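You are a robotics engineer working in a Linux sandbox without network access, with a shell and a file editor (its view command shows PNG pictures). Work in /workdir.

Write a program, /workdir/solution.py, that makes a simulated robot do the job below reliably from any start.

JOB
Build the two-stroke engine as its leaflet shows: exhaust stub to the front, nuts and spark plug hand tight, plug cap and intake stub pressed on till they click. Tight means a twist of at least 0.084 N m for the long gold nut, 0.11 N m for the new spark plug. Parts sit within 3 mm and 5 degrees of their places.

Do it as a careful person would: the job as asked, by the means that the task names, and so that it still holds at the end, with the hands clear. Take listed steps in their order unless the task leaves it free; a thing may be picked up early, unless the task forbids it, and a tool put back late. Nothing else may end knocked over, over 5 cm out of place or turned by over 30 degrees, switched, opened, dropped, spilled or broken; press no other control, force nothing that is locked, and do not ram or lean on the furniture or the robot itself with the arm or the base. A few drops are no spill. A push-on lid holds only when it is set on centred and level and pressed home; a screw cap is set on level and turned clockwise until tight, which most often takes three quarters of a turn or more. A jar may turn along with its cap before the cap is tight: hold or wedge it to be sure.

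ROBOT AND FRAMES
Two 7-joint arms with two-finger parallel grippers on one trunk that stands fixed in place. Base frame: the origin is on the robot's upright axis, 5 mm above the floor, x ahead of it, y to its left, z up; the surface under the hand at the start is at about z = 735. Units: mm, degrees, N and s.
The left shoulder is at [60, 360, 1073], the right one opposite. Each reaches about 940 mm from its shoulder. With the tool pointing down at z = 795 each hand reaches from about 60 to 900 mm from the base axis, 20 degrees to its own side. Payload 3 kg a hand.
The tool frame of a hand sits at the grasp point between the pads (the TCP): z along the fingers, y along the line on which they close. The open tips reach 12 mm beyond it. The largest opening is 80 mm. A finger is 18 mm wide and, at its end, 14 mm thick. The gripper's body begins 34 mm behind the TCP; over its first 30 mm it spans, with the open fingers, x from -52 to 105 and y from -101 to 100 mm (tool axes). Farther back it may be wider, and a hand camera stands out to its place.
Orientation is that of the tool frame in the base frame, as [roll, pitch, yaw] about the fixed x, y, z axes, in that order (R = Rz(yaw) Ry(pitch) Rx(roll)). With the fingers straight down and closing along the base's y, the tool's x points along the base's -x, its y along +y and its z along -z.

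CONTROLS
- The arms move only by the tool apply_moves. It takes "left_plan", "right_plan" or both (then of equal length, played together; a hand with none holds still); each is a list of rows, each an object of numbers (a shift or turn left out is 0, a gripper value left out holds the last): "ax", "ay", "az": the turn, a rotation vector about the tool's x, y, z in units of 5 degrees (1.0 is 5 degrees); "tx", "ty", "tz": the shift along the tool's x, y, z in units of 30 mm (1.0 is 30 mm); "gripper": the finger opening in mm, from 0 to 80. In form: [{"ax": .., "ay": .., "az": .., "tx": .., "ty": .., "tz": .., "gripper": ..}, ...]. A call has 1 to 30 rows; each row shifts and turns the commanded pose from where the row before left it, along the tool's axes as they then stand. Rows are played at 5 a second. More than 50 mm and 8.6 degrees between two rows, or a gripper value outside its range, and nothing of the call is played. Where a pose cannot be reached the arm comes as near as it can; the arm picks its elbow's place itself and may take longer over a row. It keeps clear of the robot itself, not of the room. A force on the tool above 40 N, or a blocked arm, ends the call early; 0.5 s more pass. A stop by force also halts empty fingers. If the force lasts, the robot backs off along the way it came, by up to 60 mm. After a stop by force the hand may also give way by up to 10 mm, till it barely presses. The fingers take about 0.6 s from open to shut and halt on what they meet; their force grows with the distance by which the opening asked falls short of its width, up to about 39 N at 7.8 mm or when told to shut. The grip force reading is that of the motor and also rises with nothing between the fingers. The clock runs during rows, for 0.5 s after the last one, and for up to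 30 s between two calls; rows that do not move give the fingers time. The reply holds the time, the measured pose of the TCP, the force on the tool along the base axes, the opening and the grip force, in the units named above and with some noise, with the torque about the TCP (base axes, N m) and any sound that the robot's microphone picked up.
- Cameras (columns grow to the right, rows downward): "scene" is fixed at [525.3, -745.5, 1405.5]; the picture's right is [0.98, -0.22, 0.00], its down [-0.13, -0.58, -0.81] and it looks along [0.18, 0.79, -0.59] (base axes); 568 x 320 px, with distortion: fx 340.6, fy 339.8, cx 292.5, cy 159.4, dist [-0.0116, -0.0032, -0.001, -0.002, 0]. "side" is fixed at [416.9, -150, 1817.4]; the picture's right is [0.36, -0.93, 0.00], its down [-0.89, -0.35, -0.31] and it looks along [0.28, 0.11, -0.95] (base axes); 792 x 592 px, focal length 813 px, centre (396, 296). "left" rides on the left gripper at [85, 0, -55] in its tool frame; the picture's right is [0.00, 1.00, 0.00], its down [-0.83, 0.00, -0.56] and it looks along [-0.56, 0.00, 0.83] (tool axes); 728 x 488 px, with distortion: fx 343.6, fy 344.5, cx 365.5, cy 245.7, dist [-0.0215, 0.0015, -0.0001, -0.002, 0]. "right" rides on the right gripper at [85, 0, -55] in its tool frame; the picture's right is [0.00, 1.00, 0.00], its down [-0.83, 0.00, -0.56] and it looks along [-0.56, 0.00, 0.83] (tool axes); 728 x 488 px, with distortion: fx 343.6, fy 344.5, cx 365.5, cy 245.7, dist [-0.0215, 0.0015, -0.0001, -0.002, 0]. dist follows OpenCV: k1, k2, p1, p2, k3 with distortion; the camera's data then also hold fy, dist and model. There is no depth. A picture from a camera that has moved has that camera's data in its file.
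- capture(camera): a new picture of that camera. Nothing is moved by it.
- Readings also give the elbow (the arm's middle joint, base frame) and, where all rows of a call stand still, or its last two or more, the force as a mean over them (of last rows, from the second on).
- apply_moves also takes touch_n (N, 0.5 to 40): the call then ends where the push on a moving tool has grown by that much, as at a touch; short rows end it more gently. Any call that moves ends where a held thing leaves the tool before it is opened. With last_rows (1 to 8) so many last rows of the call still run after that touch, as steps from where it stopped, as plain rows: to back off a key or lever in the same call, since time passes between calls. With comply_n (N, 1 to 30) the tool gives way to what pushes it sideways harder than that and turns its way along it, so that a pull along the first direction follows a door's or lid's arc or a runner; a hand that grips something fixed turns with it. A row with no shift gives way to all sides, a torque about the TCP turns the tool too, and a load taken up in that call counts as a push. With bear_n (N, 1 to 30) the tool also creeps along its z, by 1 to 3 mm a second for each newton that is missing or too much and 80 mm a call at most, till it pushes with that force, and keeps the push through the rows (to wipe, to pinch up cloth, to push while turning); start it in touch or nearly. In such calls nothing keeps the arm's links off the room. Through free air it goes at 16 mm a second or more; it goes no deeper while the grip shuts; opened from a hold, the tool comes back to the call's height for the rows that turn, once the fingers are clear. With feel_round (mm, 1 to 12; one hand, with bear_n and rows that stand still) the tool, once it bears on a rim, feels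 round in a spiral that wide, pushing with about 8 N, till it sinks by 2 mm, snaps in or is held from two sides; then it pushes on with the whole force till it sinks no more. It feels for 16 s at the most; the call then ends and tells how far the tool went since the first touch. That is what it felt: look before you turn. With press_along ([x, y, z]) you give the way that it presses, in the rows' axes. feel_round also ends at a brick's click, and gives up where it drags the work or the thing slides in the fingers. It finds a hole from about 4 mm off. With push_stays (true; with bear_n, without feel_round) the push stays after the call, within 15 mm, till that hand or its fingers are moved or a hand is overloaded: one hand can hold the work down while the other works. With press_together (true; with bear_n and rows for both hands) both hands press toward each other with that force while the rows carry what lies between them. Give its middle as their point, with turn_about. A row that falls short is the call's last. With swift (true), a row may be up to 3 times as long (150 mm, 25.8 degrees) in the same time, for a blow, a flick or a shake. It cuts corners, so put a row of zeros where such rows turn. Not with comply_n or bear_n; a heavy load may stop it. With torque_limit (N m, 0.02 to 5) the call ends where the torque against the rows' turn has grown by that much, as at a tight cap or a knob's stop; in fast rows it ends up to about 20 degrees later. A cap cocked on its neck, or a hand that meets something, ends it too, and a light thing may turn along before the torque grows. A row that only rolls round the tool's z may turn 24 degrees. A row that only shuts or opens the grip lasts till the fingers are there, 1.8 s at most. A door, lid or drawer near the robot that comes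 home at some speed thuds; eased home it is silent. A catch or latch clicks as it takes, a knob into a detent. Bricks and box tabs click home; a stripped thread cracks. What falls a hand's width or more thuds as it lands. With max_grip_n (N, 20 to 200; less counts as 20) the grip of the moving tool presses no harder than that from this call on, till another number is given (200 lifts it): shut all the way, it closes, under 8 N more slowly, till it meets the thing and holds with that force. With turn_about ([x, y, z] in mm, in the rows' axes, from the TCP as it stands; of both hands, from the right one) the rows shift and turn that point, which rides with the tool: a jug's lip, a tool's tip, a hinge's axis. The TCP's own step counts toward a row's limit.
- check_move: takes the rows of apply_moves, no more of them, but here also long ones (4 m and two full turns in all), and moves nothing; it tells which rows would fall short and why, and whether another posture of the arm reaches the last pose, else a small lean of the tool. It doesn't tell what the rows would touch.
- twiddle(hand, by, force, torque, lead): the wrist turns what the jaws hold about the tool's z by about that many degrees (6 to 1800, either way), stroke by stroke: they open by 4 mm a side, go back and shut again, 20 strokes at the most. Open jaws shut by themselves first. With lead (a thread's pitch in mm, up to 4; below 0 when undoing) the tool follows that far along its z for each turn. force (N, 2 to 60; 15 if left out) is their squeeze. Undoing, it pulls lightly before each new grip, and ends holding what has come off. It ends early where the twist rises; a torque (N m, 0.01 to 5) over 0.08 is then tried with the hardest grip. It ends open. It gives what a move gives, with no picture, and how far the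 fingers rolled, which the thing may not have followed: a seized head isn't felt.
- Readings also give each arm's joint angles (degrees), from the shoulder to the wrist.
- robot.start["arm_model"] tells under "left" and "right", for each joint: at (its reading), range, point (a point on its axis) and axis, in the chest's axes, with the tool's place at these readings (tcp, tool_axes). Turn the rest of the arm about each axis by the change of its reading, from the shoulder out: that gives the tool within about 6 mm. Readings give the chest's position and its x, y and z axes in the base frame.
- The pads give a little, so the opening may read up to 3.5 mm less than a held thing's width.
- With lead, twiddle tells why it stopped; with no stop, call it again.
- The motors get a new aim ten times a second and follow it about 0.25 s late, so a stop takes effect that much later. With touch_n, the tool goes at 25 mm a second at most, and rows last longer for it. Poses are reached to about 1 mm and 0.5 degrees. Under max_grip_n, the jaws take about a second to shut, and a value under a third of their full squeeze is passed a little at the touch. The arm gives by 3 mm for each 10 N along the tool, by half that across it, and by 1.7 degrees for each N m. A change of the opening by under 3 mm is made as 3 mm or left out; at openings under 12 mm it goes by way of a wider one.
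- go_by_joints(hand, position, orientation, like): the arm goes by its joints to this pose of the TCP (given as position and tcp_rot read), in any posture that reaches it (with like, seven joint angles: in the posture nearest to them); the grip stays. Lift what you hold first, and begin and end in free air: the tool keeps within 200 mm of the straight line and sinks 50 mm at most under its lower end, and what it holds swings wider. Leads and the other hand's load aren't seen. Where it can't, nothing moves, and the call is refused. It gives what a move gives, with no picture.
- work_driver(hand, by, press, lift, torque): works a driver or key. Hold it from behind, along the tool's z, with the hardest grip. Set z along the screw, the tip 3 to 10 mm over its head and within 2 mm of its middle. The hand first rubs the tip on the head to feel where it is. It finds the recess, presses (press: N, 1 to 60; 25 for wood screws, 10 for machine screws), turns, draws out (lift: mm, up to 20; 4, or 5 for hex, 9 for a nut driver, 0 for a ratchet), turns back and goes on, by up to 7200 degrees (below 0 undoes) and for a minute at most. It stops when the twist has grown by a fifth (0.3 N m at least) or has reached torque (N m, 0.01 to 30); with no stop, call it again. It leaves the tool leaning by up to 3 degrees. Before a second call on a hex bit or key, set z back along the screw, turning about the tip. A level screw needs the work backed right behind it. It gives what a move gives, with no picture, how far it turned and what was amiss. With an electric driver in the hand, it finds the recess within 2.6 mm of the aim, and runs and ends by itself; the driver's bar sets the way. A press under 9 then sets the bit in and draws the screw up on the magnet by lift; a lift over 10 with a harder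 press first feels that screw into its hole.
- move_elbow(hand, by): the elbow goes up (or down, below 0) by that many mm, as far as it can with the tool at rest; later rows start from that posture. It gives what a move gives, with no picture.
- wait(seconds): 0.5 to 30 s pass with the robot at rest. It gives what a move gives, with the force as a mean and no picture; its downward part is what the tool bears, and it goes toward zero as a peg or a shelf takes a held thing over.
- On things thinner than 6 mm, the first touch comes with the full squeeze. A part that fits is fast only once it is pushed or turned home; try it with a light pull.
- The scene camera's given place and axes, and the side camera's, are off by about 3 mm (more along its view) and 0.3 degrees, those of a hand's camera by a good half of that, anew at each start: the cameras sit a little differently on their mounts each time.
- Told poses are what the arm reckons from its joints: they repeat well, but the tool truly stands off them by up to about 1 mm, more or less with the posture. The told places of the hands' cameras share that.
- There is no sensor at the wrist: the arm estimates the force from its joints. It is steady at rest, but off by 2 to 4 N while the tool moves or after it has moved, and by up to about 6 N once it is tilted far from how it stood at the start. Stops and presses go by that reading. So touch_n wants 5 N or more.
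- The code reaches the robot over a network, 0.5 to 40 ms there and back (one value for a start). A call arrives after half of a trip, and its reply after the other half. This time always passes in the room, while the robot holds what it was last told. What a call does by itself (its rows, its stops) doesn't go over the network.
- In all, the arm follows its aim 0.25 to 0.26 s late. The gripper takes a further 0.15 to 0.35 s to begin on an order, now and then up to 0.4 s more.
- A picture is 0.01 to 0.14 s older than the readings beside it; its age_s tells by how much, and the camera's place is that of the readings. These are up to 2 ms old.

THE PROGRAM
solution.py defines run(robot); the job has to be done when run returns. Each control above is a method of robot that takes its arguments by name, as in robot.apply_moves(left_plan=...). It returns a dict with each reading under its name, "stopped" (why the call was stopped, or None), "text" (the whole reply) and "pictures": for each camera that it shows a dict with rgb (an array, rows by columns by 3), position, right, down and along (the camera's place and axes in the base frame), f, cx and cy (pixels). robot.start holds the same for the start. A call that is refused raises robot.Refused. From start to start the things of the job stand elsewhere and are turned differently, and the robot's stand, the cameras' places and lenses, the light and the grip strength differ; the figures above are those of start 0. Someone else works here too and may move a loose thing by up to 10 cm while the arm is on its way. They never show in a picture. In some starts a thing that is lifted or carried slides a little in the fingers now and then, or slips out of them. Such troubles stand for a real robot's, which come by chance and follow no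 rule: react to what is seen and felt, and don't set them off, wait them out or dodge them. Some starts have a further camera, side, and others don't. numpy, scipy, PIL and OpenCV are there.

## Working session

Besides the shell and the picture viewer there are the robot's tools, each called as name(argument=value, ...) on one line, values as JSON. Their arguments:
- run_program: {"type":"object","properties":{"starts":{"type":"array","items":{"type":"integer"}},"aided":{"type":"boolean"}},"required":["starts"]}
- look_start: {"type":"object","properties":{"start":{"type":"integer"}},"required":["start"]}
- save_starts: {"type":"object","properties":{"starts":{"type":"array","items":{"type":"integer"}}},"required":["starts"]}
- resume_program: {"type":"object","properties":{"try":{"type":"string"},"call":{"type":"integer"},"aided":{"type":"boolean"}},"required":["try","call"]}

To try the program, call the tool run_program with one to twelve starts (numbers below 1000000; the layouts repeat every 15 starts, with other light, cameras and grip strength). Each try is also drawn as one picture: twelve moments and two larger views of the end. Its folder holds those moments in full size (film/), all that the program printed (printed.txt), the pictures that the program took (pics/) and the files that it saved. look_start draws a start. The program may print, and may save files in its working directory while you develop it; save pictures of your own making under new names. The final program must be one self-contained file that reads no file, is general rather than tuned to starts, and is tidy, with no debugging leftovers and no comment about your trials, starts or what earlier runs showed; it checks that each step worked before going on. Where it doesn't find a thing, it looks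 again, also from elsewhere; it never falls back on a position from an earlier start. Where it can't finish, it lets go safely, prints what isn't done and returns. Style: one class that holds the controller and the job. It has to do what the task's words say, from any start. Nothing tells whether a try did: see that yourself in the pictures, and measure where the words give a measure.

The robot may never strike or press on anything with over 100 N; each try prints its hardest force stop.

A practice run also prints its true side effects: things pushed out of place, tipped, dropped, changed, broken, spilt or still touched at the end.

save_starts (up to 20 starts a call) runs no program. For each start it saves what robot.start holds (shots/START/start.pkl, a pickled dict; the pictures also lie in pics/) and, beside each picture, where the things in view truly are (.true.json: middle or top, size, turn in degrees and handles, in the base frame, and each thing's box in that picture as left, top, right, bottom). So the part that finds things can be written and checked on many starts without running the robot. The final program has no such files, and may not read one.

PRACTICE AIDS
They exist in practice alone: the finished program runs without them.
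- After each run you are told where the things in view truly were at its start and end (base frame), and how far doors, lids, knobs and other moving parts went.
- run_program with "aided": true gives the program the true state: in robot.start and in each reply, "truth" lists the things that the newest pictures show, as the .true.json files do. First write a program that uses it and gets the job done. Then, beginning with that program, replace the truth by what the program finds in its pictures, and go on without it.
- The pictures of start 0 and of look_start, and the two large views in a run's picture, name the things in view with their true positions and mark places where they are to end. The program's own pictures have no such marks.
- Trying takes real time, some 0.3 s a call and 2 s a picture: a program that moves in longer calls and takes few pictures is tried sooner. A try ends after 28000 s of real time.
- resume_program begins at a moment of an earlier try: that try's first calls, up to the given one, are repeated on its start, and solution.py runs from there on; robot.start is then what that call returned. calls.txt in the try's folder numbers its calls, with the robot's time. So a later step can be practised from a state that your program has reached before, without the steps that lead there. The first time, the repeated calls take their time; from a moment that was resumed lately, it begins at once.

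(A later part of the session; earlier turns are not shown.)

View /workdir/view/end045.png

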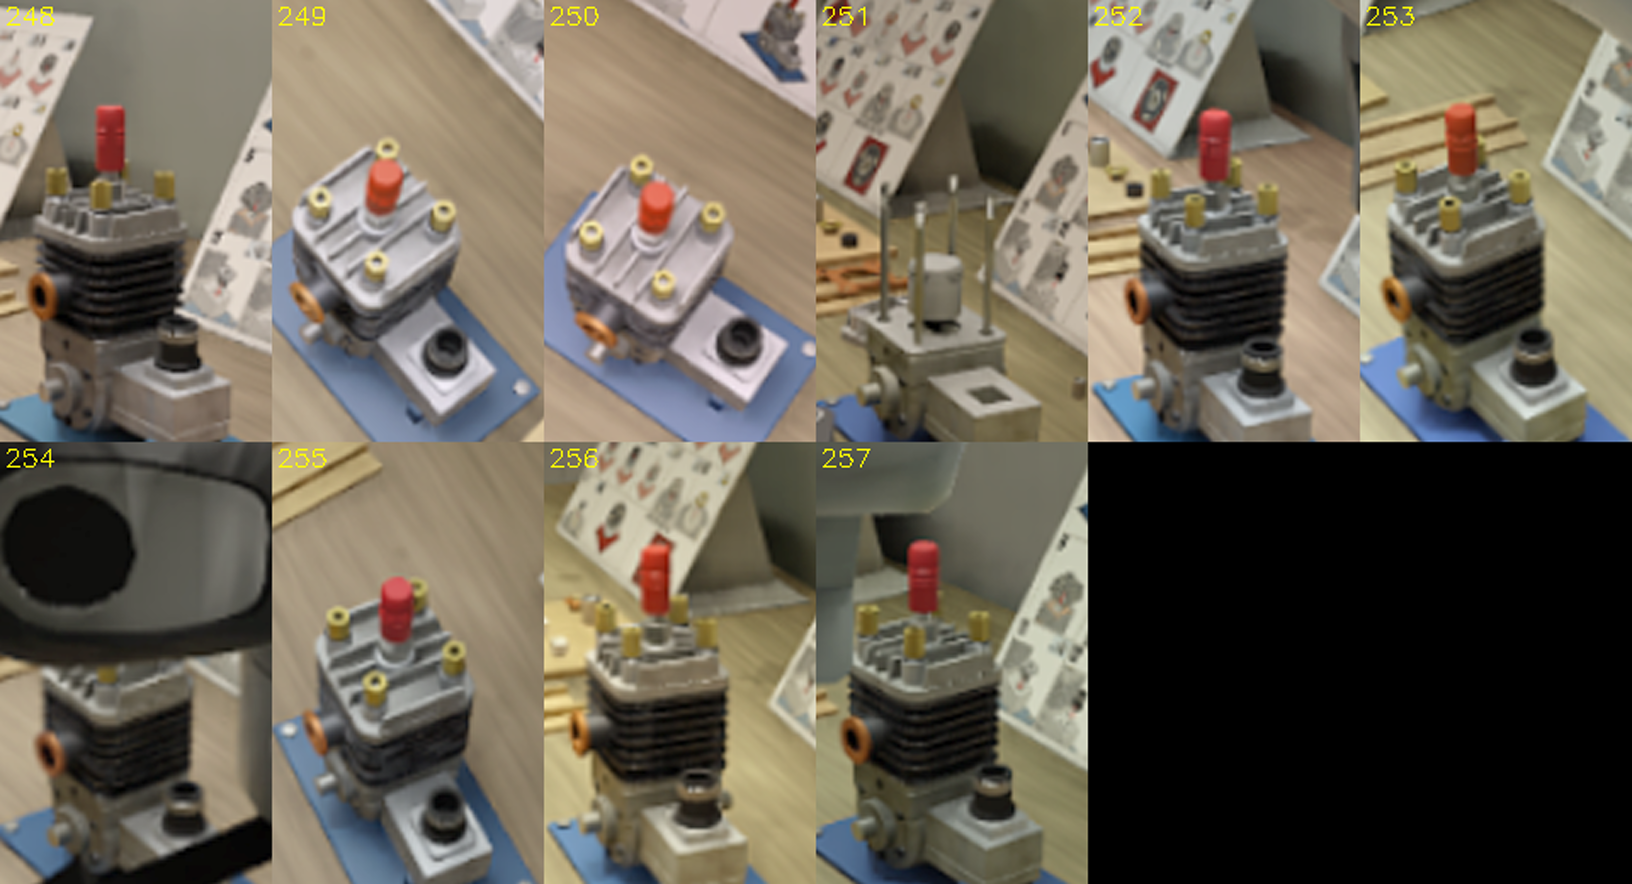

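View /workdir/runs/045_start254/film.png

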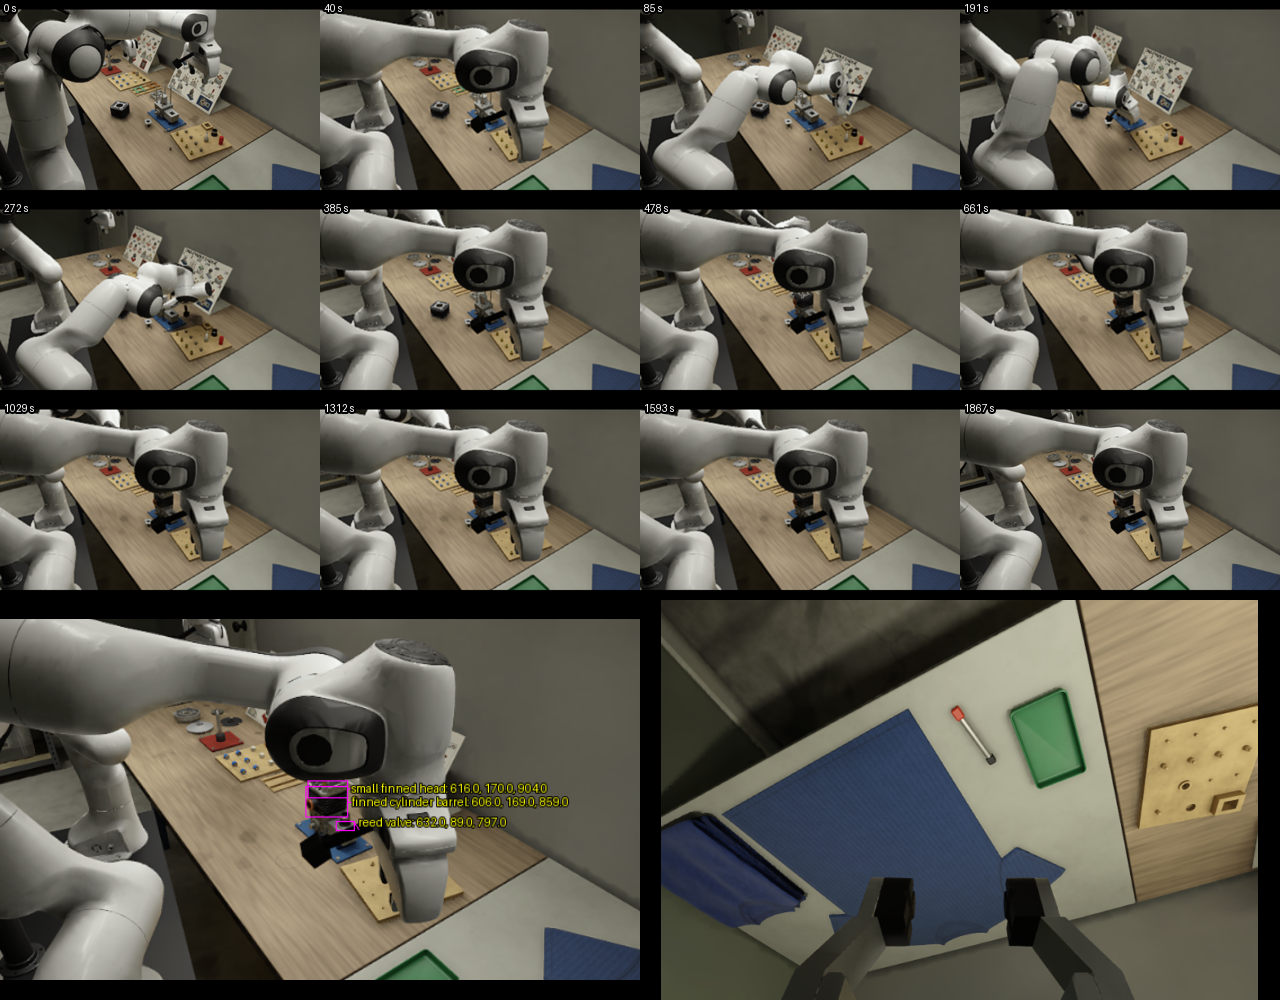

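```bash
cd /workdir && cat dev/f0.py dev/devmix.py; cat src/55_survey.py
```

```text
exec(open('/workdir/dev/ck.py').read())
def falls(*runs):
    F=[]
    for run in runs:
      for d in sorted(glob.glob(f'/workdir/runs/{run}_start*')):
        st=d.split('start')[1];P=sorted(picmap(run,st)[0])
        for l in open(d+'/log.txt'):
            if m:=re.match(r'CHECKPOINT search (.*) call (\d+)',l):
                ck=int(m[2]);f=Record(run=run,st=st,name=m[1],ck=ck,far=[c for c in P if c>ck][:3],close=[],true=None,id=f'{m[1].split()[0]} {run[1:]}:{st}:{ck}',found=None);F.append(f)
            if m:=re.match(r'FALLEN .* true (.*) found (\[.*?\]|None)',l):
                T=eval(m[1]);f.true=T[0] if T else None;f.found=None if m[2]=='None' else np.array(m[2][1:-1].split(),float)
            if m:=re.match(r'CLOSE #(\d+)',l): f.close=[c for c in P if f.far[-1]<c<=int(m[1])][-2:]
    return F
def around(v,p,r,size=150,text='',things=()):
    c=project(v,np.array(p,float));k=size/2/(r*v.focal[0]/carry(inverse(v.told),p)[2])
    M=np.array([[-k,0,size/2+k*c[0]],[0,-k,size/2+k*c[1]]]);im=cv2.warpAffine(v.rgb[...,::-1].copy(),M,(size,size),flags=cv2.INTER_CUBIC);im=(255*(im/255.)**.75).astype(np.uint8)
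    for t in things:
        if m:=find_edges(v,t,2):
            for q,o in zip(m.pixels,np.abs(edge_terms(m,.8)[0])<.8): cv2.circle(im,tuple(np.round((M@[*q,1])*8).astype(int)),5,(0,255,0) if o else (255,0,255),-1,cv2.LINE_AA,3)
    cv2.putText(im,text,(2,11),0,.38,(0,255,255),1);return im

import pickle, time, json, os, traceback
np.set_printoptions(precision=2, suppress=True, linewidth=200)
_LOG = open('log.txt', 'w', buffering=1)
def log(*a): print(*a, file=_LOG)
def tilt_of(frame):
    return np.degrees(np.arccos(np.clip(frame[2, 2], -1, 1)))


def fs(f): return f'{f[:3,3]} r{rotvec(f)}'
def show(t): return f'{t.frame[:3,3]} yaw {yaw_of(t.frame):.2f} tilt {tilt_of(t.frame):.2f} score {t.score:.2f} n {t.seen}'
class Dev(EngineBuilder):
    ncall = 0; truth = (); verbose = True
    def call(self, control, **a):
        r = super().call(control, **a); self.ncall += 1
        if r.get('truth'): self.truth = r['truth']
        if control == 'capture': self.pic = r['text'].strip(); return r
        h = a.get('hand') or ('left' if 'left_plan' in a else 'right')
        ex = [t[:330] for t in r['text'].split('\n') if not t.startswith(('left_', 'right_', 'clock', 'chest', 'right joints', 'left joints', 'stops so far', 'hardest press'))]
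        opt = {k: v for k, v in a.items() if not k.endswith('_plan') and k not in ('hand', 'position', 'orientation', 'like')}
        if control == 'go_by_joints': log(f'  #{self.ncall} joints {h}', np.round(a['like']), np.round(np.array(r[h + '_joint angles']) - a['like']))
        if ex or (self.verbose and opt and list(opt)!=['touch_n']):
            log(f'  #{self.ncall} {control} {h} {opt} p{r.get(h+"_position")} F{r.get(h+"_force")} gap {r.get(h+"_finger_gap")}/{r.get(h+"_finger_force")}', ' | '.join(ex).replace("the force on the tool changed by as much as was asked; the commanded pose now lies on the row's line, as far along as the tool got", 'TOUCH'))
        return r
    def tr(self, word):
        return [(t['centre'], t['yaw'], t['tilt']) for t in self.truth if word in t['name']]
    def save(self, tag):
        log(f'CHECKPOINT {tag} call {self.ncall} clock {self.reading["clock"]}')
        pickle.dump({k: v for k, v in self.__dict__.items() if k not in ('robot', 'reading', 'first_views')}, open(f'ck{self.ncall}.pkl', 'wb'))
    def restore(self, path):
        self.__dict__.update(pickle.load(open(path, 'rb')))
        for n, t in self.things.items(): t.model = kind_of(n).model if n in SEATS else CRANKCASE if n == 'crankcase' else FIXTURES[n][0]
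    def sight(self, hand, point, heading, pitch, distance):
        """The tool pose that has a point in the middle of the hand's picture."""
        camera = self.camera_in_tool[hand]
        return pose(*point, heading) @ DOWN @ twist(turn=(0, pitch, 0)) @ twist(-carry(camera, UP * distance))

    def look_from(self, hand, frame):
        frame = self.within_reach(hand, frame)
        lift = self.lift_needed(self.terrain(), hand, frame, [80], AMPLE) + 18
        self.make_way_for(hand)
        self.travel(hand, self.within_reach(hand, raised(frame, max(0.0, lift))), gap=80)
        return self.look(hand)

    def look_at(self, point, distance, count, but=None):
        """Pictures of a point from several sides, by the hand that gets them most easily."""
        terrain, choices = self.terrain(but), []
        in_the_open = height_at(terrain(0), point) < point[2] + 40
        for hand in HANDS:
            frames = np.array([self.sight(hand, point, heading, pitch, distance * farther) for farther in (1, 1.5)
                               for heading in range(0, 360, 20) for pitch in (20, 5, -10, -25)])
            frames = frames[frames[:, 2, 3] > self.bench + min(distance - 100, 90)]
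            frames = frames[np.isfinite(self.strain(hand, frames))]
            rays = (frames @ self.camera_in_tool[hand])[:, :3, 3] - point
            lines = point + np.linspace(0.12, 1, 60)[:, None, None] * rays
            cost = (self.strain(hand, frames) / 2 + 4 * norm(rays, axis=1) / distance - 4 * unit(rays)[:, 2]
                    + norm(frames[:, :3, 0] - self.tool(hand)[:3, 0], axis=1) / 2
                    + 6 * in_the_open * (height_at(terrain(NEAR), lines) > lines[..., 2]).any(0)
                    + np.clip(self.lift_needed(terrain, hand, frames, [80], AMPLE) + 18, 0, 60) / 6)
            total, chosen = norm(self.tool(hand)[:3, 3] - point) / 250, []
            for _ in range(count * (len(frames) > 0)):
                best = cost.argmin()
                total += cost[best]
                chosen.append(frames[best])
                cost = cost + 10 * np.maximum(0, 0.6 - norm(unit(rays) - unit(rays[best]), axis=1))
            choices += [(total, hand, chosen)] * bool(chosen)
        _, hand, chosen = min(choices, key=lambda choice: choice[0], default=(0, None, []))
        return [self.look_from(hand, frame) for frame in chosen]

    def tour(self, hand):
        """Pictures of one hand's half of the bench, and of the crankcase from several sides."""
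        side, case = SIDE[hand], self.things["crankcase"].frame[:3, 3]
        stops = [((-130, 300 * side - 60, 0), 0, 18, 340), ((-130, 60 * side - 60, 0), 20, 18, 340),
                 ((0, 0, 110), -10, -20, 250), ((0, 0, 110), 85, -15, 250),
                 ((130, 80 * side - 60, 0), 130, 34, 380), ((130, 330 * side - 60, 0), 140, 34, 340),
                 ((0, 300 * side - 60, 0), 80, 10, 320)]
        return [self.look_from(hand, self.sight(hand, case + offset, -side * heading, pitch, distance))
                for offset, heading, pitch, distance in stops]

    # ---- finding things

    def register(self, name, thing, views=()):
        thing.names, self.things[name] = (name,), thing
        self.missing.pop(name, None)
        for view in views:
            view.blockers = [entry for entry in view.blockers if entry[0] != name] + [(name, thing.model, thing.frame)]

    def find_crankcase(self, views):
        found, frames = [], [pose(0, 0, self.bench, yaw) for yaw in range(-135, -44, 3)]
        for view in views:
            for _, frame in sightings(CRANKCASE, frames, [view], (700, 0), (300, 550), 3.5, 3):
                found.append(guess(CRANKCASE, frame, [10, 10, 10, 0.003, 0.003, 5]))
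                fit(found[-1:], [view], (8, 4, 2))
        return max((case for case in found if case.score > 0.68 and case.seen > 200), key=evidence_for, default=None)

    def find_fixture(self, name, views):
        """Find a holder or the leaflet near its usual place. A holder that was pushed has taken its parts along."""
        (model, lean, place, reaches), case = FIXTURES[name], self.things["crankcase"].frame
        frames = [pose(0, 0, self.bench, yaw_of(case) + yaw) @ lean for yaw in range(-39, 40, 3)]
        for view in views:
            view.blockers = [entry for entry in view.blockers if entry[0] != name]
        found = [resting(model, frame, [20, 20, 1, 0.003, 0.003, 5])
                 for _, frame in sightings(model, frames, views, carry(case, place)[:2], (220, 220), 2.5, 5)]
        for thing in found:
            fit([thing], views, reaches)
        if not (best := max((thing for thing in found if thing.score > 0.5), key=merit_of, default=None)):
            return
        for part, (holder, place) in HOLDERS.items():
            if holder == name and {part, name} <= set(self.things):
                on_holder = inverse(self.things[name].frame) @ self.things[part].frame
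                if norm(on_holder[:3, 3] - place) < 5:
                    self.things[part].frame = best.frame @ on_holder
        self.register(name, best, views)

    def match(self, name, frame, views, reaches=(5, 3, 2), sink=0.1, lean=LEVEL):
        """The named part, fitted to the views from a frame on, which may be off by about sink mm and lean degrees."""
        part = kind_of(name)
        spin = 0.01 if part.period == ROUND and abs(frame[2, 2]) > 0.999 else 4
        thing = resting(part.model, frame, [4, 4, sink, lean, lean, spin], (name,))
        fit([thing], best_views(views, thing, 8 if part.model is BARREL else 4), reaches)
        thing.frame = raised(thing.frame, max(0.0, self.bench - carry(thing.frame, part.model.skin)[:, 2].min()))
        return thing

    def best_twin(self, name, thing, views):
        """Of the turns of a fitted part that look much alike, the one that the views bear out best."""
        return max((self.match(name, thing.frame @ twin, views, (5, 3, 2), *thing.slack[2:4])
                    for twin in kind_of(name).twins), key=evidence_for)

    def ground_for(self, name):
        """The map of what a part may come to rest on. A heavy one knocks loose parts away."""
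        loose = set(SEATS) - set(self.fitted) if name in ("barrel", "head") else {name}
        return terrain_of(self.all_but(loose), self.bench)(0)

    def level_fits(self, name, views, centre, half):
        """Fits of the named part where it would rest level on the bench or on a known thing."""
        part, heights = kind_of(name), self.ground_for(name)
        tops = self.terrain(but="leaflet")(0)[::5, ::5]
        known_edges = KDTree(np.vstack([carry(thing.frame, thing.model.points) for thing in self.things.values()]))
        cell = float(np.clip(part.model.radius / 18, 1.0, 2.5))

        def plausible(frame):
            nearby = shifted(frame, [(x, y, 0) for x in (-2, 2) for y in (-2, 2)])
            on_known_edges = np.mean(known_edges.query(carry(frame, part.model.points))[0] < 3)
            return np.abs(depth_in(heights, nearby, part.model.skin)).min() < 1.5 and on_known_edges < 0.6

        for rests, level in product(part.rests[:1 if part.face else None], np.unique(tops)):
            places = 5 * np.argwhere(tops == level) + MAP_CORNER
            places = places[(np.abs(places - centre) <= half).all(1)]
            if len(places) < 30:
                continue
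            low, high = places.min(0), places.max(0)
            seen = sightings(part.model, raised(rests, level), views, (low + high) / 2, (high - low) / 2, cell, 40)
            for frame in [frame for score, frame in seen if score > 0.17 and plausible(frame)][:6]:
                thing = self.match(name, frame, views)
                yield self.best_twin(name, thing, views) if part.period >= 180 and thing.score > PRESENT else thing

    def odd_fits(self, name, views, oddness, centre, half, count):
        """Fits of a part that may lie anyhow, at so many of the places where something unknown shows."""
        part, heights = kind_of(name), self.ground_for(name)
        model, chance = part.model, np.random.default_rng(0)
        points = chance.permutation(model.skin)[:150]
        grid = centre + np.dstack(np.mgrid[-half[0]:half[0]:2, -half[1]:half[1]:2])
        ground = cv2.GaussianBlur(oddness(np.dstack([grid, height_at(heights, grid) + 4])), (0, 0), model.radius / 4)
        ground -= 0.8 * cv2.GaussianBlur(ground, (0, 0), model.radius)
        peaks = (ground == cv2.dilate(ground, np.ones((9, 9)))) & (ground > 0.07)

        def tossed(frames, leans, scatter):
            steps = chance.normal(0, scatter, (len(frames), 6)) * np.r_[[model.radius / 4] * 3, 1, 1, 8]
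            steps[:, 3:5] *= 2 * leans[:, None]
            frames = shifted(frames @ twist(model.middle), steps[:, :3])
            frames[:, :3, :3] = Rotation.from_rotvec(steps[:, 3:], degrees=True).as_matrix() @ frames[:, :3, :3]
            frames = frames @ twist(-model.middle)
            frames = raised(frames, depth_in(heights, frames, points))
            return frames, oddness(placed(frames, points)).mean(1)

        def judged(frame, lean):
            return rescored(self.match(name, frame, views, (8, 4, 2), 0.3 + lean / 3, lean), oddness)

        for place in grid[peaks][np.argsort(-ground[peaks])[:count]]:
            frames = np.vstack([chance.choice(rests, 4800 // len(part.rests)) for rests in part.rests])
            leans = chance.choice([LEVEL, ASLANT], len(frames))
            frames, rates = tossed(shifted(frames, (*place, 0) - placed(frames, [model.middle])[:, 0]), leans, 1)
            best = np.argsort(-rates)[:60]
            frames, rates, leans = frames[best], rates[best], leans[best]
            for scatter in np.geomspace(0.6, 0.15, 60):
                trials, rated = tossed(frames, leans, scatter)
                frames[rated > rates], rates = trials[rated > rates], np.maximum(rated, rates)
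            yield rescored(self.best_twin(name, max(map(judged, frames, leans), key=merit_of), views), oddness)

    def fits_round(self, name, thing, views):
        """Fits of a part from many starts round a rough one: lying as that one does, or in any way that it can rest."""
        part, heights, chance = kind_of(name), self.ground_for(name), np.random.default_rng(0)
        middle, scatter = middle_of(thing), [part.model.radius / 2] * 2 + [0, 25]
        for *shift, yaw in chance.normal(0, np.linspace(0, scatter, 200)):
            start = pose(*middle + shift, yaw) @ shifted(thing.frame, -middle)
            yield self.match(name, start, views, (6, 3, 2), *thing.slack[2:4])
            for rest in map(chance.choice, part.rests):
                start = shifted(rest, middle + shift - carry(rest, part.model.middle))
                yield self.match(name, raised(start, depth_in(heights, start, part.model.skin)), views, (6, 3, 2))

    def unclaimed(self, name, fits):
        """Those fits of a part that lie neither on another loose part nor on what stood there from the first."""
        others = [thing for other, thing in self.things.items() if other in SEATS and other not in [name, *self.fitted]]
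        for thing in fits:
            middle, radius = middle_of(thing), thing.model.radius
            if norm(middle - self.first_places.get(name, middle)) > radius:
                if merit_of(self.match(name, thing.frame, self.first_views, (2,))) > max(0.3, thing.score - 0.25):
                    continue
            if all(norm(middle - middle_of(other)) > min(radius, other.model.radius) / 2 for other in others):
                yield thing

    def likeliest(self, name, fits, views, centre, half, count):
        """The best few of some fits of a part and of those at whatever else stands out round a place."""
        oddness = oddness_in(views, name)
        fits = [rescored(thing, oddness) for thing in fits]
        fits += self.odd_fits(name, views, oddness, centre, half, 2 * count - 1)
        return [thing for thing in best_apart(self.unclaimed(name, fits), count) if thing.score > LIKELY]

    def spot(self, name, views, centre, half):
        """The best fit of a part round a place: a sure one, or else the best that closer looks give."""
        doubtful = []
        for thing in self.unclaimed(name, self.level_fits(name, views, centre, half)):
            if thing.score > SURE and thing.seen > len(thing.model.points) and abs(thing.frame[2, 2]) > 0.9999:
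                return thing
            doubtful.append(thing)
        best, seen_in = NOTHING, views
        for thing in self.likeliest(name, doubtful, views, centre, half, 4):
            if best.score > SURE + 0.1:
                break
            middle, reach = middle_of(thing), thing.model.radius + 15
            if not (closer := self.look_at(middle, min(95 + 2 * reach, 190), 2)):
                continue
            for again in self.likeliest(name, self.fits_round(name, thing, closer), closer, middle[:2], [reach] * 2, 1):
                best, seen_in = (again, closer) if again.score > best.score else (best, seen_in)
        return self.best_twin(name, best, seen_in + views) if best.model is BARREL else best

    def on_its_holder(self, name, views):
        """Find a part at the place that the kit has for it. Tells whether it is there."""
        holder, place = HOLDERS.get(name, (None, None))
        if holder in self.things:
            thing = self.match(name, self.things[holder].frame @ pose(*place), views)
            if LIKELY < thing.score <= FOUND:
                thing = self.match(name, thing.expected, self.look_at(middle_of(thing), 190, 2))
            if thing.score > FOUND and thing.seen > len(thing.model.points) / 2:
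                self.register(name, thing, views)
        return name in self.things

    def search(self, name):
        """Find a part that is not where it was: round that place first, then on the whole bench."""
        place, case, best = self.missing[name], self.things["crankcase"].frame[:2, 3], NOTHING
        self.sought = name
        if place is not None:
            best = self.spot(name, self.look_at(np.append(place[:2], self.bench), 330, 3), place[:2], (190, 190))
        if best.score < SURE:
            views = self.tour("left") + self.tour("right")
            if name in HOLDERS:
                self.find_fixture(HOLDERS[name][0], views)
            if self.on_its_holder(name, views):
                return
            best = max(best, self.spot(name, views, case - (50, 50), (400, 600)), key=lambda thing: thing.score)
        strayed = norm(middle_of(best) - place) if best.model and place is not None else 0.0
        if best.score < np.interp(strayed, (300, 500), (FOUND - 0.05, SURE + 0.05)):
            raise Setback("it could not be found")
        self.register(name, best)

    def survey(self):
        """Find the crankcase, true up the hand cameras on it, and find all the rest round it."""
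        views = [self.look(hand, self.robot.start["pictures"][hand]) for hand in HANDS]
        case = self.find_crankcase(views)
        for hand, out in product(HANDS, (150, 400)):
            high = pose(480, out * SIDE[hand], self.bench + 390) @ DOWN
            case = case or self.find_crankcase([self.look_from(hand, high)])
        if case is None:
            raise Setback("the crankcase could not be found")
        self.register("crankcase", case, views)
        self.bench = case.frame[2, 3]
        self.register("leaflet", guess(BEHIND_CRANKCASE, case.frame, np.ones(6)))
        views += self.tour("left") + self.tour("right")
        mounts = [self.mounts[hand] for hand in HANDS]
        fit([case], views, (12, 7, 4), mounts)
        self.bench = case.frame[2, 3]
        for view in views:
            view.blockers = view.blockers[:1] + [("crankcase", CRANKCASE, case.frame)]
        for name in FIXTURES:
            self.find_fixture(name, views)
        fit([self.things[name] for name in ("crankcase", "board", "rack") if name in self.things],
            views, (3, 2, 2), mounts + [view.sway for view in views])
        self.bench = case.frame[2, 3]
        self.missing = dict.fromkeys(SEATS)
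        strays = [name for name in SEATS if not self.on_its_holder(name, views)]
        for name in sorted(strays, key=lambda name: -kind_of(name).model.radius):
            if (thing := self.spot(name, views, case.frame[:2, 3] - (0, 50), (350, 520))).score > SURE:
                self.register(name, thing, views)
        for name in list(self.missing):
            with suppress(Setback):
                self.search(name)
        self.first_views, self.first_places = views, {name: middle_of(thing) for name, thing in self.things.items()}
```

```bash
cd /workdir && cat dev/ck.py; cat dev/lib.py; cat src/40_kinds.py
```

```text
exec(open('/workdir/dev/lib.py').read())
sys.path.insert(0,"/workdir/dev")
from pm import picmap
def restored(run,start,ck,first=False):
    s=offline(int(start)%15);s.__dict__.update({k:v for k,v in pickle.load(open(f'/workdir/runs/{run}_start{start}/ck{ck}.pkl','rb')).items() if k not in('shoulder','models')})
    P=picmap(run,start)[0]
    def view(n,gap=80):
        h=P[n].split('_')[-1][:-4];s.reading=dict(s.reading);s.reading[h+'_finger_gap']=gap
        return s.look(h,picture(P[n]))
    s.view=view
    for n,t in s.things.items():
        t.model=kind_of(n).model if n in SEATS else {'crankcase':CRANKCASE,'board':BOARD,'rack':RACK,'leaflet':LEAFLET}.get(n,t.model)
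    for t in s.things.values(): t.model.jutting=getattr(t.model,'jutting',[False]*99)
    if first:
        cks=sorted(int(f.split('/ck')[1][:-4]) for f in glob.glob(f'/workdir/runs/{run}_start{start}/ck*.pkl'))
        now=s.things;s.things=pickle.load(open(f'/workdir/runs/{run}_start{start}/ck{cks[0]}.pkl','rb'))['things']
        s.first_views=[view(n) for n in sorted(P) if n<=cks[0]][:14];s.first_places={n:middle_of(t) for n,t in s.things.items()};s.things=now
    return s
import glob,json,sys,os,pickle
_src=''.join(open(f).read() for f in sorted(glob.glob('/workdir/src/*.py')))
open('/tmp/_all.py','w').write(_src)
exec(compile(_src,'/tmp/_all.py','exec'))
np.set_printoptions(precision=2,suppress=True,linewidth=180)
CAM_IN_TOOL=np.array([[0,-0.828,-0.5607,85],[1,0,0,0],[0,-0.5607,0.828,-55],[0,0,0,1.]])
def tilt_of(frame):
    return np.degrees(np.arccos(np.clip(frame[2, 2], -1, 1)))


def new_mount(): return guess(None,np.eye(4),[2,2,3,.25,.25,.25])
def loadview(path,mounts,gap=80):
    p=json.load(open(path.replace('.png','.json')));p['rgb']=cv2.imread(path)[:,:,::-1].copy()
    key=(path.split('/pics')[0],path.split('_')[-1][:-4])
    v=make_view(p,mounts.setdefault(key,new_mount()));v.path=path
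    if key[1] in('left','right'):
        v.tool=v.told@inverse(CAM_IN_TOOL); v.blockers.append(('fingers',fingers_at(gap),v.tool))
    return v
def draw(view,things,sc=3,pad=25,reach=2,maxw=900):
    ms=[m for t in things if (m:=find_edges(view,t,reach))]
    if not ms: return np.zeros((10,10,3),np.uint8)
    px=np.vstack([m.pixels for m in ms]);H,W=view.rgb.shape[:2]
    x0,y0=np.maximum(px.min(0)-pad,0).astype(int);x1,y1=np.minimum(px.max(0)+pad,[W,H]).astype(int)
    sc=min(sc,maxw/max(x1-x0,y1-y0))
    im=cv2.resize(view.rgb[y0:y1,x0:x1,::-1],None,fx=sc,fy=sc,interpolation=cv2.INTER_CUBIC)
    im=(255*(im/255.)**0.75).astype(np.uint8)
    for m in ms:
        ok=np.abs(edge_terms(m,0.8)[0])<0.8
        for p,o in zip(m.pixels,ok):
            cv2.circle(im,tuple(np.round((((p-[x0,y0]+.5)*sc-.5)*8)).astype(int)),9,(0,255,0) if o else (255,0,255),-1,cv2.LINE_AA,3)
    return im[::-1,::-1].copy()
def montage(name,ims,cols=3):
    rows=[]
    for k in range(0,len(ims),cols):
        r=ims[k:k+cols];H=max(m.shape[0] for m in r)
        rows.append(np.hstack([np.pad(m,((0,H-m.shape[0]),(0,4),(0,0))) for m in r]))
    W=max(r.shape[1] for r in rows)
    cv2.imwrite(f'/workdir/view/{name}.png',np.vstack([np.pad(r,((0,4),(0,W-r.shape[1]),(0,0))) for r in rows]))
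def show(t): return f'{t.frame[:3,3]} yaw {yaw_of(t.frame):.2f} tilt {tilt_of(t.frame):.2f} score {t.score:.2f} n {t.seen}'
def fitdims(build,dims,free,thing,views,reaches=(3,2,2),mounts=(),others=()):
    """joint refinement of the pose and of the free dimensions"""
    for reach in reaches:
      for it in range(3):
        thing.model=build(Record(**dims))
        fit([thing]+list(others),views,(reach,),mounts)
        n=len(free)+6;A=np.diag(np.r_[1/thing.slack**2,np.ones(len(free))*0.3]);b=np.zeros(n)
        alts=[build(Record(**{**dims,k:dims[k]+1e-4})) for k in free]
        for v in views:
            m=find_edges(v,thing,reach)
            if not m: continue
            miss,w,J,_=edge_terms(m,max(0.8,reach*0.4))
            eye=inverse(inverse(camera_of(v))@frame_in(v,thing))[:3,3]
            P=edges_from(thing.model,eye)[0]
            idx=np.argmin(((m.points[:,None]-P[None])**2).sum(2),1)
            D=[]
            for a in alts:
                Q=edges_from(a,eye)[0]
                D.append(((Q-P)[idx]*J[:,:3]).sum(1)/1e-4 if Q.shape==P.shape else 0*miss)
            J=np.c_[J,np.array(D).T];A+=(J.T*w*4)@J;b+=(J.T*w*4)@miss
        s=np.linalg.solve(A,b);thing.frame=thing.frame@twist(s[:3],s[3:6])
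        for k,d in zip(free,s[6:]): dims[k]+=float(d)
    thing.model=build(Record(**dims));fit([thing]+list(others),views,(2,),mounts)
    print({k:round(float(dims[k]),2) for k in free}); print(show(thing))
import time
def rundir(i): return f'/workdir/runs/013_start{i}' if i<12 else f'/workdir/runs/014_start{i}'
def picture(path):
    p=json.load(open(path.replace('.png','.json')));p['rgb']=cv2.imread(path)[:,:,::-1].copy();return p
def offline(i):
    s=EngineBuilder(Record(start=pickle.load(open(f'/workdir/shots/{i}/start.pkl','rb'))));s.read_start()
    s.tour=lambda h:[s.look(h,picture(f)) for f in sorted(glob.glob(rundir(i)+f'/pics/*_{h}.png'))[1:]]
    s.truth=json.load(open(rundir(i)+'/truth.json'))
    return s
def calibrated(i):
    s=offline(i);things,s.mounts,sw=pickle.load(open(f'/tmp/cal{i}.pkl','rb'));s.things=things;s.bench=things['crankcase'].frame[2,3]
    V=[s.look(h,s.robot.start['pictures'][h]) for h in HANDS]+s.tour('left')+s.tour('right')
    for v,w in zip(V,sw): v.sway=w
    return s,V
# ------------------------------------------------------------------- steps

ROUND = 15              # the step in which the turns of a round part are tried
BLIND = 10              # the risk of a grip in which a part may turn anyhow
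LEANS = (0, 12, -12, 24, -24, 35, -35, 45, -45, 54, -54, 70, -70, 90, -90, 112, -112, 135, -135, 158, -158, 180)


def grip_at(width, zone, spot, opening, play=0.0, pitch=0.0, roll=0.0, offset=(0.0, 0.0, 0.0), risk=0):
    """A way to hold a part that is so wide along a zone of points: tool poses in the part's frame.

    The pads take it at a spot, leaning by a pitch about their closing line; the spot could as well be turned by up to
    play degrees. A hand that is rolled or off centre as it closes (taking) pushes a light part into line (frame).
    A grip with a risk is only good for moving the part to a better place.
    """
    lean = twist(turn=(0, pitch, 0)) @ twist((-offset[0], 0, -PAD - offset[2]))
    return Record(width=width, zone=zone, spot=spot, opening=opening, play=play, frame=spot @ DOWN @ lean,
                  taking=spot @ DOWN @ twist(turn=(roll, 0, 0)) @ lean @ pose(y=-offset[1]),
                  plain=pitch == roll == 0, risk=risk, cost=(min(abs(pitch), 54) / 18) ** 2 + (roll / 7) ** 2 + risk)


def grips(width, zone, height, spots=((0, 0, 0),), pitches=LEANS, rolls=(0,), spare=12.0, play=90.0, risk=0):
    """The usual grips at a height and at spots (x, y, yaw), where a part is so wide between the heights of a zone."""
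    return [grip_at(width, np.linspace((x, y, zone[0]), (x, y, zone[1]), 21), pose(x, y, height, yaw), width + spare,
                    play, pitch, roll, risk=risk) for pitch in pitches for roll in rolls for x, y, yaw in spots]


def end_grips(length, radius, yaws=(0,), out=0.0, pitches=(0, 20, -20)):
    """Grips of a lying part by its two ends, out mm from its axis."""
    zone = np.linspace((-radius, 0, 0), (radius, 0, 0), 21)
    sides = [pose(yaw=yaw) @ pose(out, 0, length / 2) for yaw in yaws]
    return [grip_at(length, carry(side, zone), side @ pose(yaw=90) @ twist(turn=(90, 0, 0)) @ pose(yaw=flip),
                    length + 10, 4.0, pitch) for side in sides for flip in (0, 180) for pitch in pitches]


def blind_grips(model, frame):
    """Grips across the middle of a part, however it lies, from all sides."""
    for spot in inverse(frame) @ shifted(turns(60), carry(frame, model.middle)):
        points = carry(inverse(spot), model.skin)
        opening = 2 * np.abs(placed(np.array([pose(yaw=yaw) for yaw in (-30, 0, 30)]), points)[..., 1]).max() + 7
        zone = np.outer(np.linspace(-1, 1, 21) * max(1, np.ptp(points[:, 2]) / 4), UP)
        if opening <= 80:
            yield grip_at(10, carry(spot, zone), spot, opening, 30, risk=BLIND)


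def wall_spots(radius):
    """The spots for grips that have one finger in a part's bore."""
    return [(radius * x, radius * y, 90 * x * x + flip)
            for flip in (0, 180) for x, y in ((1, 0), (-1, 0), (0, 1), (0, -1))]


def bite_of(zone):
    """How well the pads cover a grip's zone that is given in the tool's frame; 1 is ample."""
    length = norm(zone[..., -1, :] - zone[..., 0, :], axis=-1).max()
    inside = np.minimum(PAD_HALF - np.abs(zone[..., 0]), np.minimum(TIP - zone[..., 2], zone[..., 2] + 5))
    return (inside > min(1.5, length / 5)).mean(-1) * length / min(length, 10)


def kind(label, model, holds, period, base, seat, mouth, drop, tumbles=(), two_ended=False, squeeze=200,
         lead=None, thread=0.0, pressed=False, face=None, gaps=(-4, 3)):
    """A kind of part. It looks the same every period degrees, and if two-ended also upside down.

    Its foot belongs at the height seat on its base, and meets its guide at the height mouth. It may be let go
    up to drop mm above the seat, and screws on from there by thread mm. tumbles are the turns in which it can lie
    when it has fallen over. A flat ring shows its colour at the radius face. As it gives or turns in a grip, the
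    fingers' opening may differ from the grip's width by gaps.
    """
    likes = turns(period)
    if two_ended:
        flip = twist(model.middle) @ twist(turn=(180, 0, 0)) @ pose(yaw=90 * (period == 180)) @ twist(-model.middle)
        likes = np.concatenate([likes, flip @ likes])
    spins = {60: (15, 30, 45), 180: (90,), 360: (90, 180, 270)}.get(period, ())
    twins = [pose(yaw=spin) for spin in (0, *spins)]        # the turns that a picture hardly tells apart
    twins += [twin @ twist(2 * model.middle * UP, UPSIDE_DOWN) for twin in twins if model is BARREL]
    rests = []
    for fallen in (twist(turn=turn) for turn in [(0, 0, 0), *tumbles]):
        yaws = turns(6)[:1 if period == ROUND else period // 6] if abs(fallen[2, 2]) > 0.9 else turns(12)
        fallen = grounded(model, fallen) if fallen[2, 2] < 1 else fallen
        rests.append(yaws[:15 if two_ended and period < 180 else None] @ fallen)
    return Record(label=label, model=model, grips=holds, period=period, likes=likes, base=base, seat=seat, mouth=mouth,
                  drop=drop, rests=rests, squeeze=squeeze, lead=lead, thread=thread, pressed=pressed, face=face,
                  slides_down=two_ended and not lead, seat_turns=turns(ROUND if lead else period),
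                  gaps=gaps, twins=twins, half_turns=likes[np.abs(likes[:, 0, 0]) > 0.99])


UPSIDE_DOWN = (180, 0, 0)
GASKET_GRIPS = (grips(64, (0.5, 2.5), 4.5, [(0, 0, 0), (0, 0, 90)], LEANS[:7], play=4)
                + grips(13, (0.5, 2.5), 4.5, wall_spots(25.5)[::2], LEANS[:7], play=4, risk=4))
DOWEL_GRIPS = (grips(10.5, (0, 15), 11, pitches=(*LEANS[:15], 62, -62), rolls=(0, 12, -12), spare=10)
               + end_grips(15, 5.3))
WASHER_GRIPS = grips(16.5, (0.5, 2.5), 5, pitches=LEANS[:11])
WASHER_GRIPS += [grip_at(16.5, WASHER_GRIPS[0].zone, pose(z=5), 28.5, 90, pitch, 0, (-5 * np.sign(pitch), 0, 0))
                 for pitch in (12, -12, 20, -20)]       # with the pads' lower corners
BARREL_GRIPS = (grips(26.5, (45, 61), 57, wall_spots(32.7), LEANS[:5], play=1)
                + grips(26.5, (1, 17), 5, wall_spots(32.7), (150, -150), play=1)
                + end_grips(61.5, 10, (0, 90, 180, 270), 29))
NUT_GRIPS = (grips(13, (0, 18), 12, [(0, 0, 30)], LEANS[:11]) + grips(14.5, (0, 18), 12, pitches=LEANS[7:15])
             + end_grips(18, 6.5))
PLUG_GRIPS = (grips(11.2, (28, 55), 42, [(0, 0, 0), (0, 0, 30)], (*LEANS[:17], 62, -62), spare=16)
              + end_grips(65, 3))
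REED_GRIPS = (grips(36, (24.7, 33), 31, play=8) + grips(42, (24.7, 33), 31, [(0, 0, 90)], play=8)
              + grips(50, (24.7, 33), 31, [(0, 0, 51.4), (0, 0, -51.4)], LEANS[:7], play=10, risk=8)
              + grips(25.6, (6, 20), 12, [(0, 0, 90)], (128, -128, 140, -140, 150, -150, 180)))
KINDS = {
    "dowel": kind("dowel", DOWEL, DOWEL_GRIPS, ROUND,
                  "crankcase", DECK - 4.5, STUD_TOP, 95, [(0, 90, 0)], two_ended=True),
    "green": kind("green base gasket", BASE_GASKET, GASKET_GRIPS, 180,
                  "crankcase", DECK - 0.8, STUD_TOP, 95, two_ended=True, squeeze=20, face=26.5),
    "barrel": kind("cylinder barrel", BARREL, BARREL_GRIPS, 360,
                   "crankcase", DECK + 2, STUD_TOP, 9, [(0, 90, 0), (0, -90, 0), (-90, 0, 0), UPSIDE_DOWN]),
    "copper": kind("copper head gasket", HEAD_GASKET, GASKET_GRIPS, 180,
                   "crankcase", DECK + 63.3, STUD_TOP, 32, two_ended=True, squeeze=20, face=26.5),
    "head": kind("head", HEAD, grips(34, (10, 25.5), 20, [(0, 0, 90)], LEANS[:7], spare=10, play=1), 180,
                 "crankcase", DECK + 64.5, STUD_TOP, 8),
    "washer": kind("washer", WASHER, WASHER_GRIPS, ROUND,
                   "crankcase", DECK + 91.1, STUD_TOP, 8, [(0, 90, 0)], two_ended=True, face=6.4),
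    "nut": kind("long gold nut", NUT, NUT_GRIPS, 60,
                "crankcase", DECK + 100.3, STUD_TOP, 0, [(0, 90, 0)], two_ended=True, lead=1.0, thread=6.2),
    "plug": kind("spark plug", PLUG, PLUG_GRIPS, 60,
                 "head", 19, 25.7, 0, [(0, 90, 0), (0, 97, 0)], lead=1.25, thread=5.1),
    "cap": kind("plug cap", CAP, grips(20.6, (8, 42), 30) + end_grips(45.5, 8), ROUND,
                "plug", 37, 66, 0, [(0, 90, 0), UPSIDE_DOWN], pressed=True),
    "reed": kind("reed valve", REED, REED_GRIPS, 180,
                 "crankcase", INTAKE - 24, INTAKE, 8, [(56.5, 0, 0), (0, 71.5, 0), (82, 0, 0), UPSIDE_DOWN],
                 gaps=(-16, 9)),
    "stub": kind("intake stub", STUB, grips(26.2, (11, 37), 27), ROUND,
                 "reed", 28.2, 34, 0, [(0, 97, 0), UPSIDE_DOWN], pressed=True, gaps=(-15.5, 3)),
}

# The parts in the leaflet's order, each with its place on its base.
SEATS = {**{f"dowel {i + 1}": stud for i, stud in enumerate(DOWEL_STUDS)},
         "green": AXIS, "barrel": AXIS, "copper": AXIS, "head": AXIS,
         **{f"{name} {i + 1}": stud for name in ("washer", "nut") for i, stud in enumerate(STUDS)},
         "plug": AXIS, "cap": AXIS, "reed": POCKET, "stub": AXIS}

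# The pegs, holes and rails that the kit's holders have for the parts.
HOLDERS = {"green": ("rack", (0, -55, 15.6)), "copper": ("rack", (0, 55, 15.6)),
           **{f"washer {i + 1}": ("board", (x, -40, 23)) for i, x in enumerate(PEGS)},
           **{f"nut {i + 1}": ("board", (x, -92, 14)) for i, x in enumerate(PEGS)},
           "plug": ("board", (25, 20, 6.5)), "cap": ("board", (72, 75, 14)),
           "stub": ("board", (0, 85, 8.7)), "reed": ("board", (-68, 85.2, 5))}

# How each fixture leans, on which side of the crankcase it is sought, and how far its edges are followed.
FIXTURES = {"leaflet": (LEAFLET, twist((0, 0, 5.5), (60, 0, 0)), (0, 210, 0), (24, 12, 6, 3)),
            "board": (BOARD, np.eye(4), (280, 30, 0), (6, 3, 2)),
            "rack": (RACK, np.eye(4), (-330, 0, 0), (6, 3, 2))}


def kind_of(name):
    return KINDS[name.split()[0]]
```

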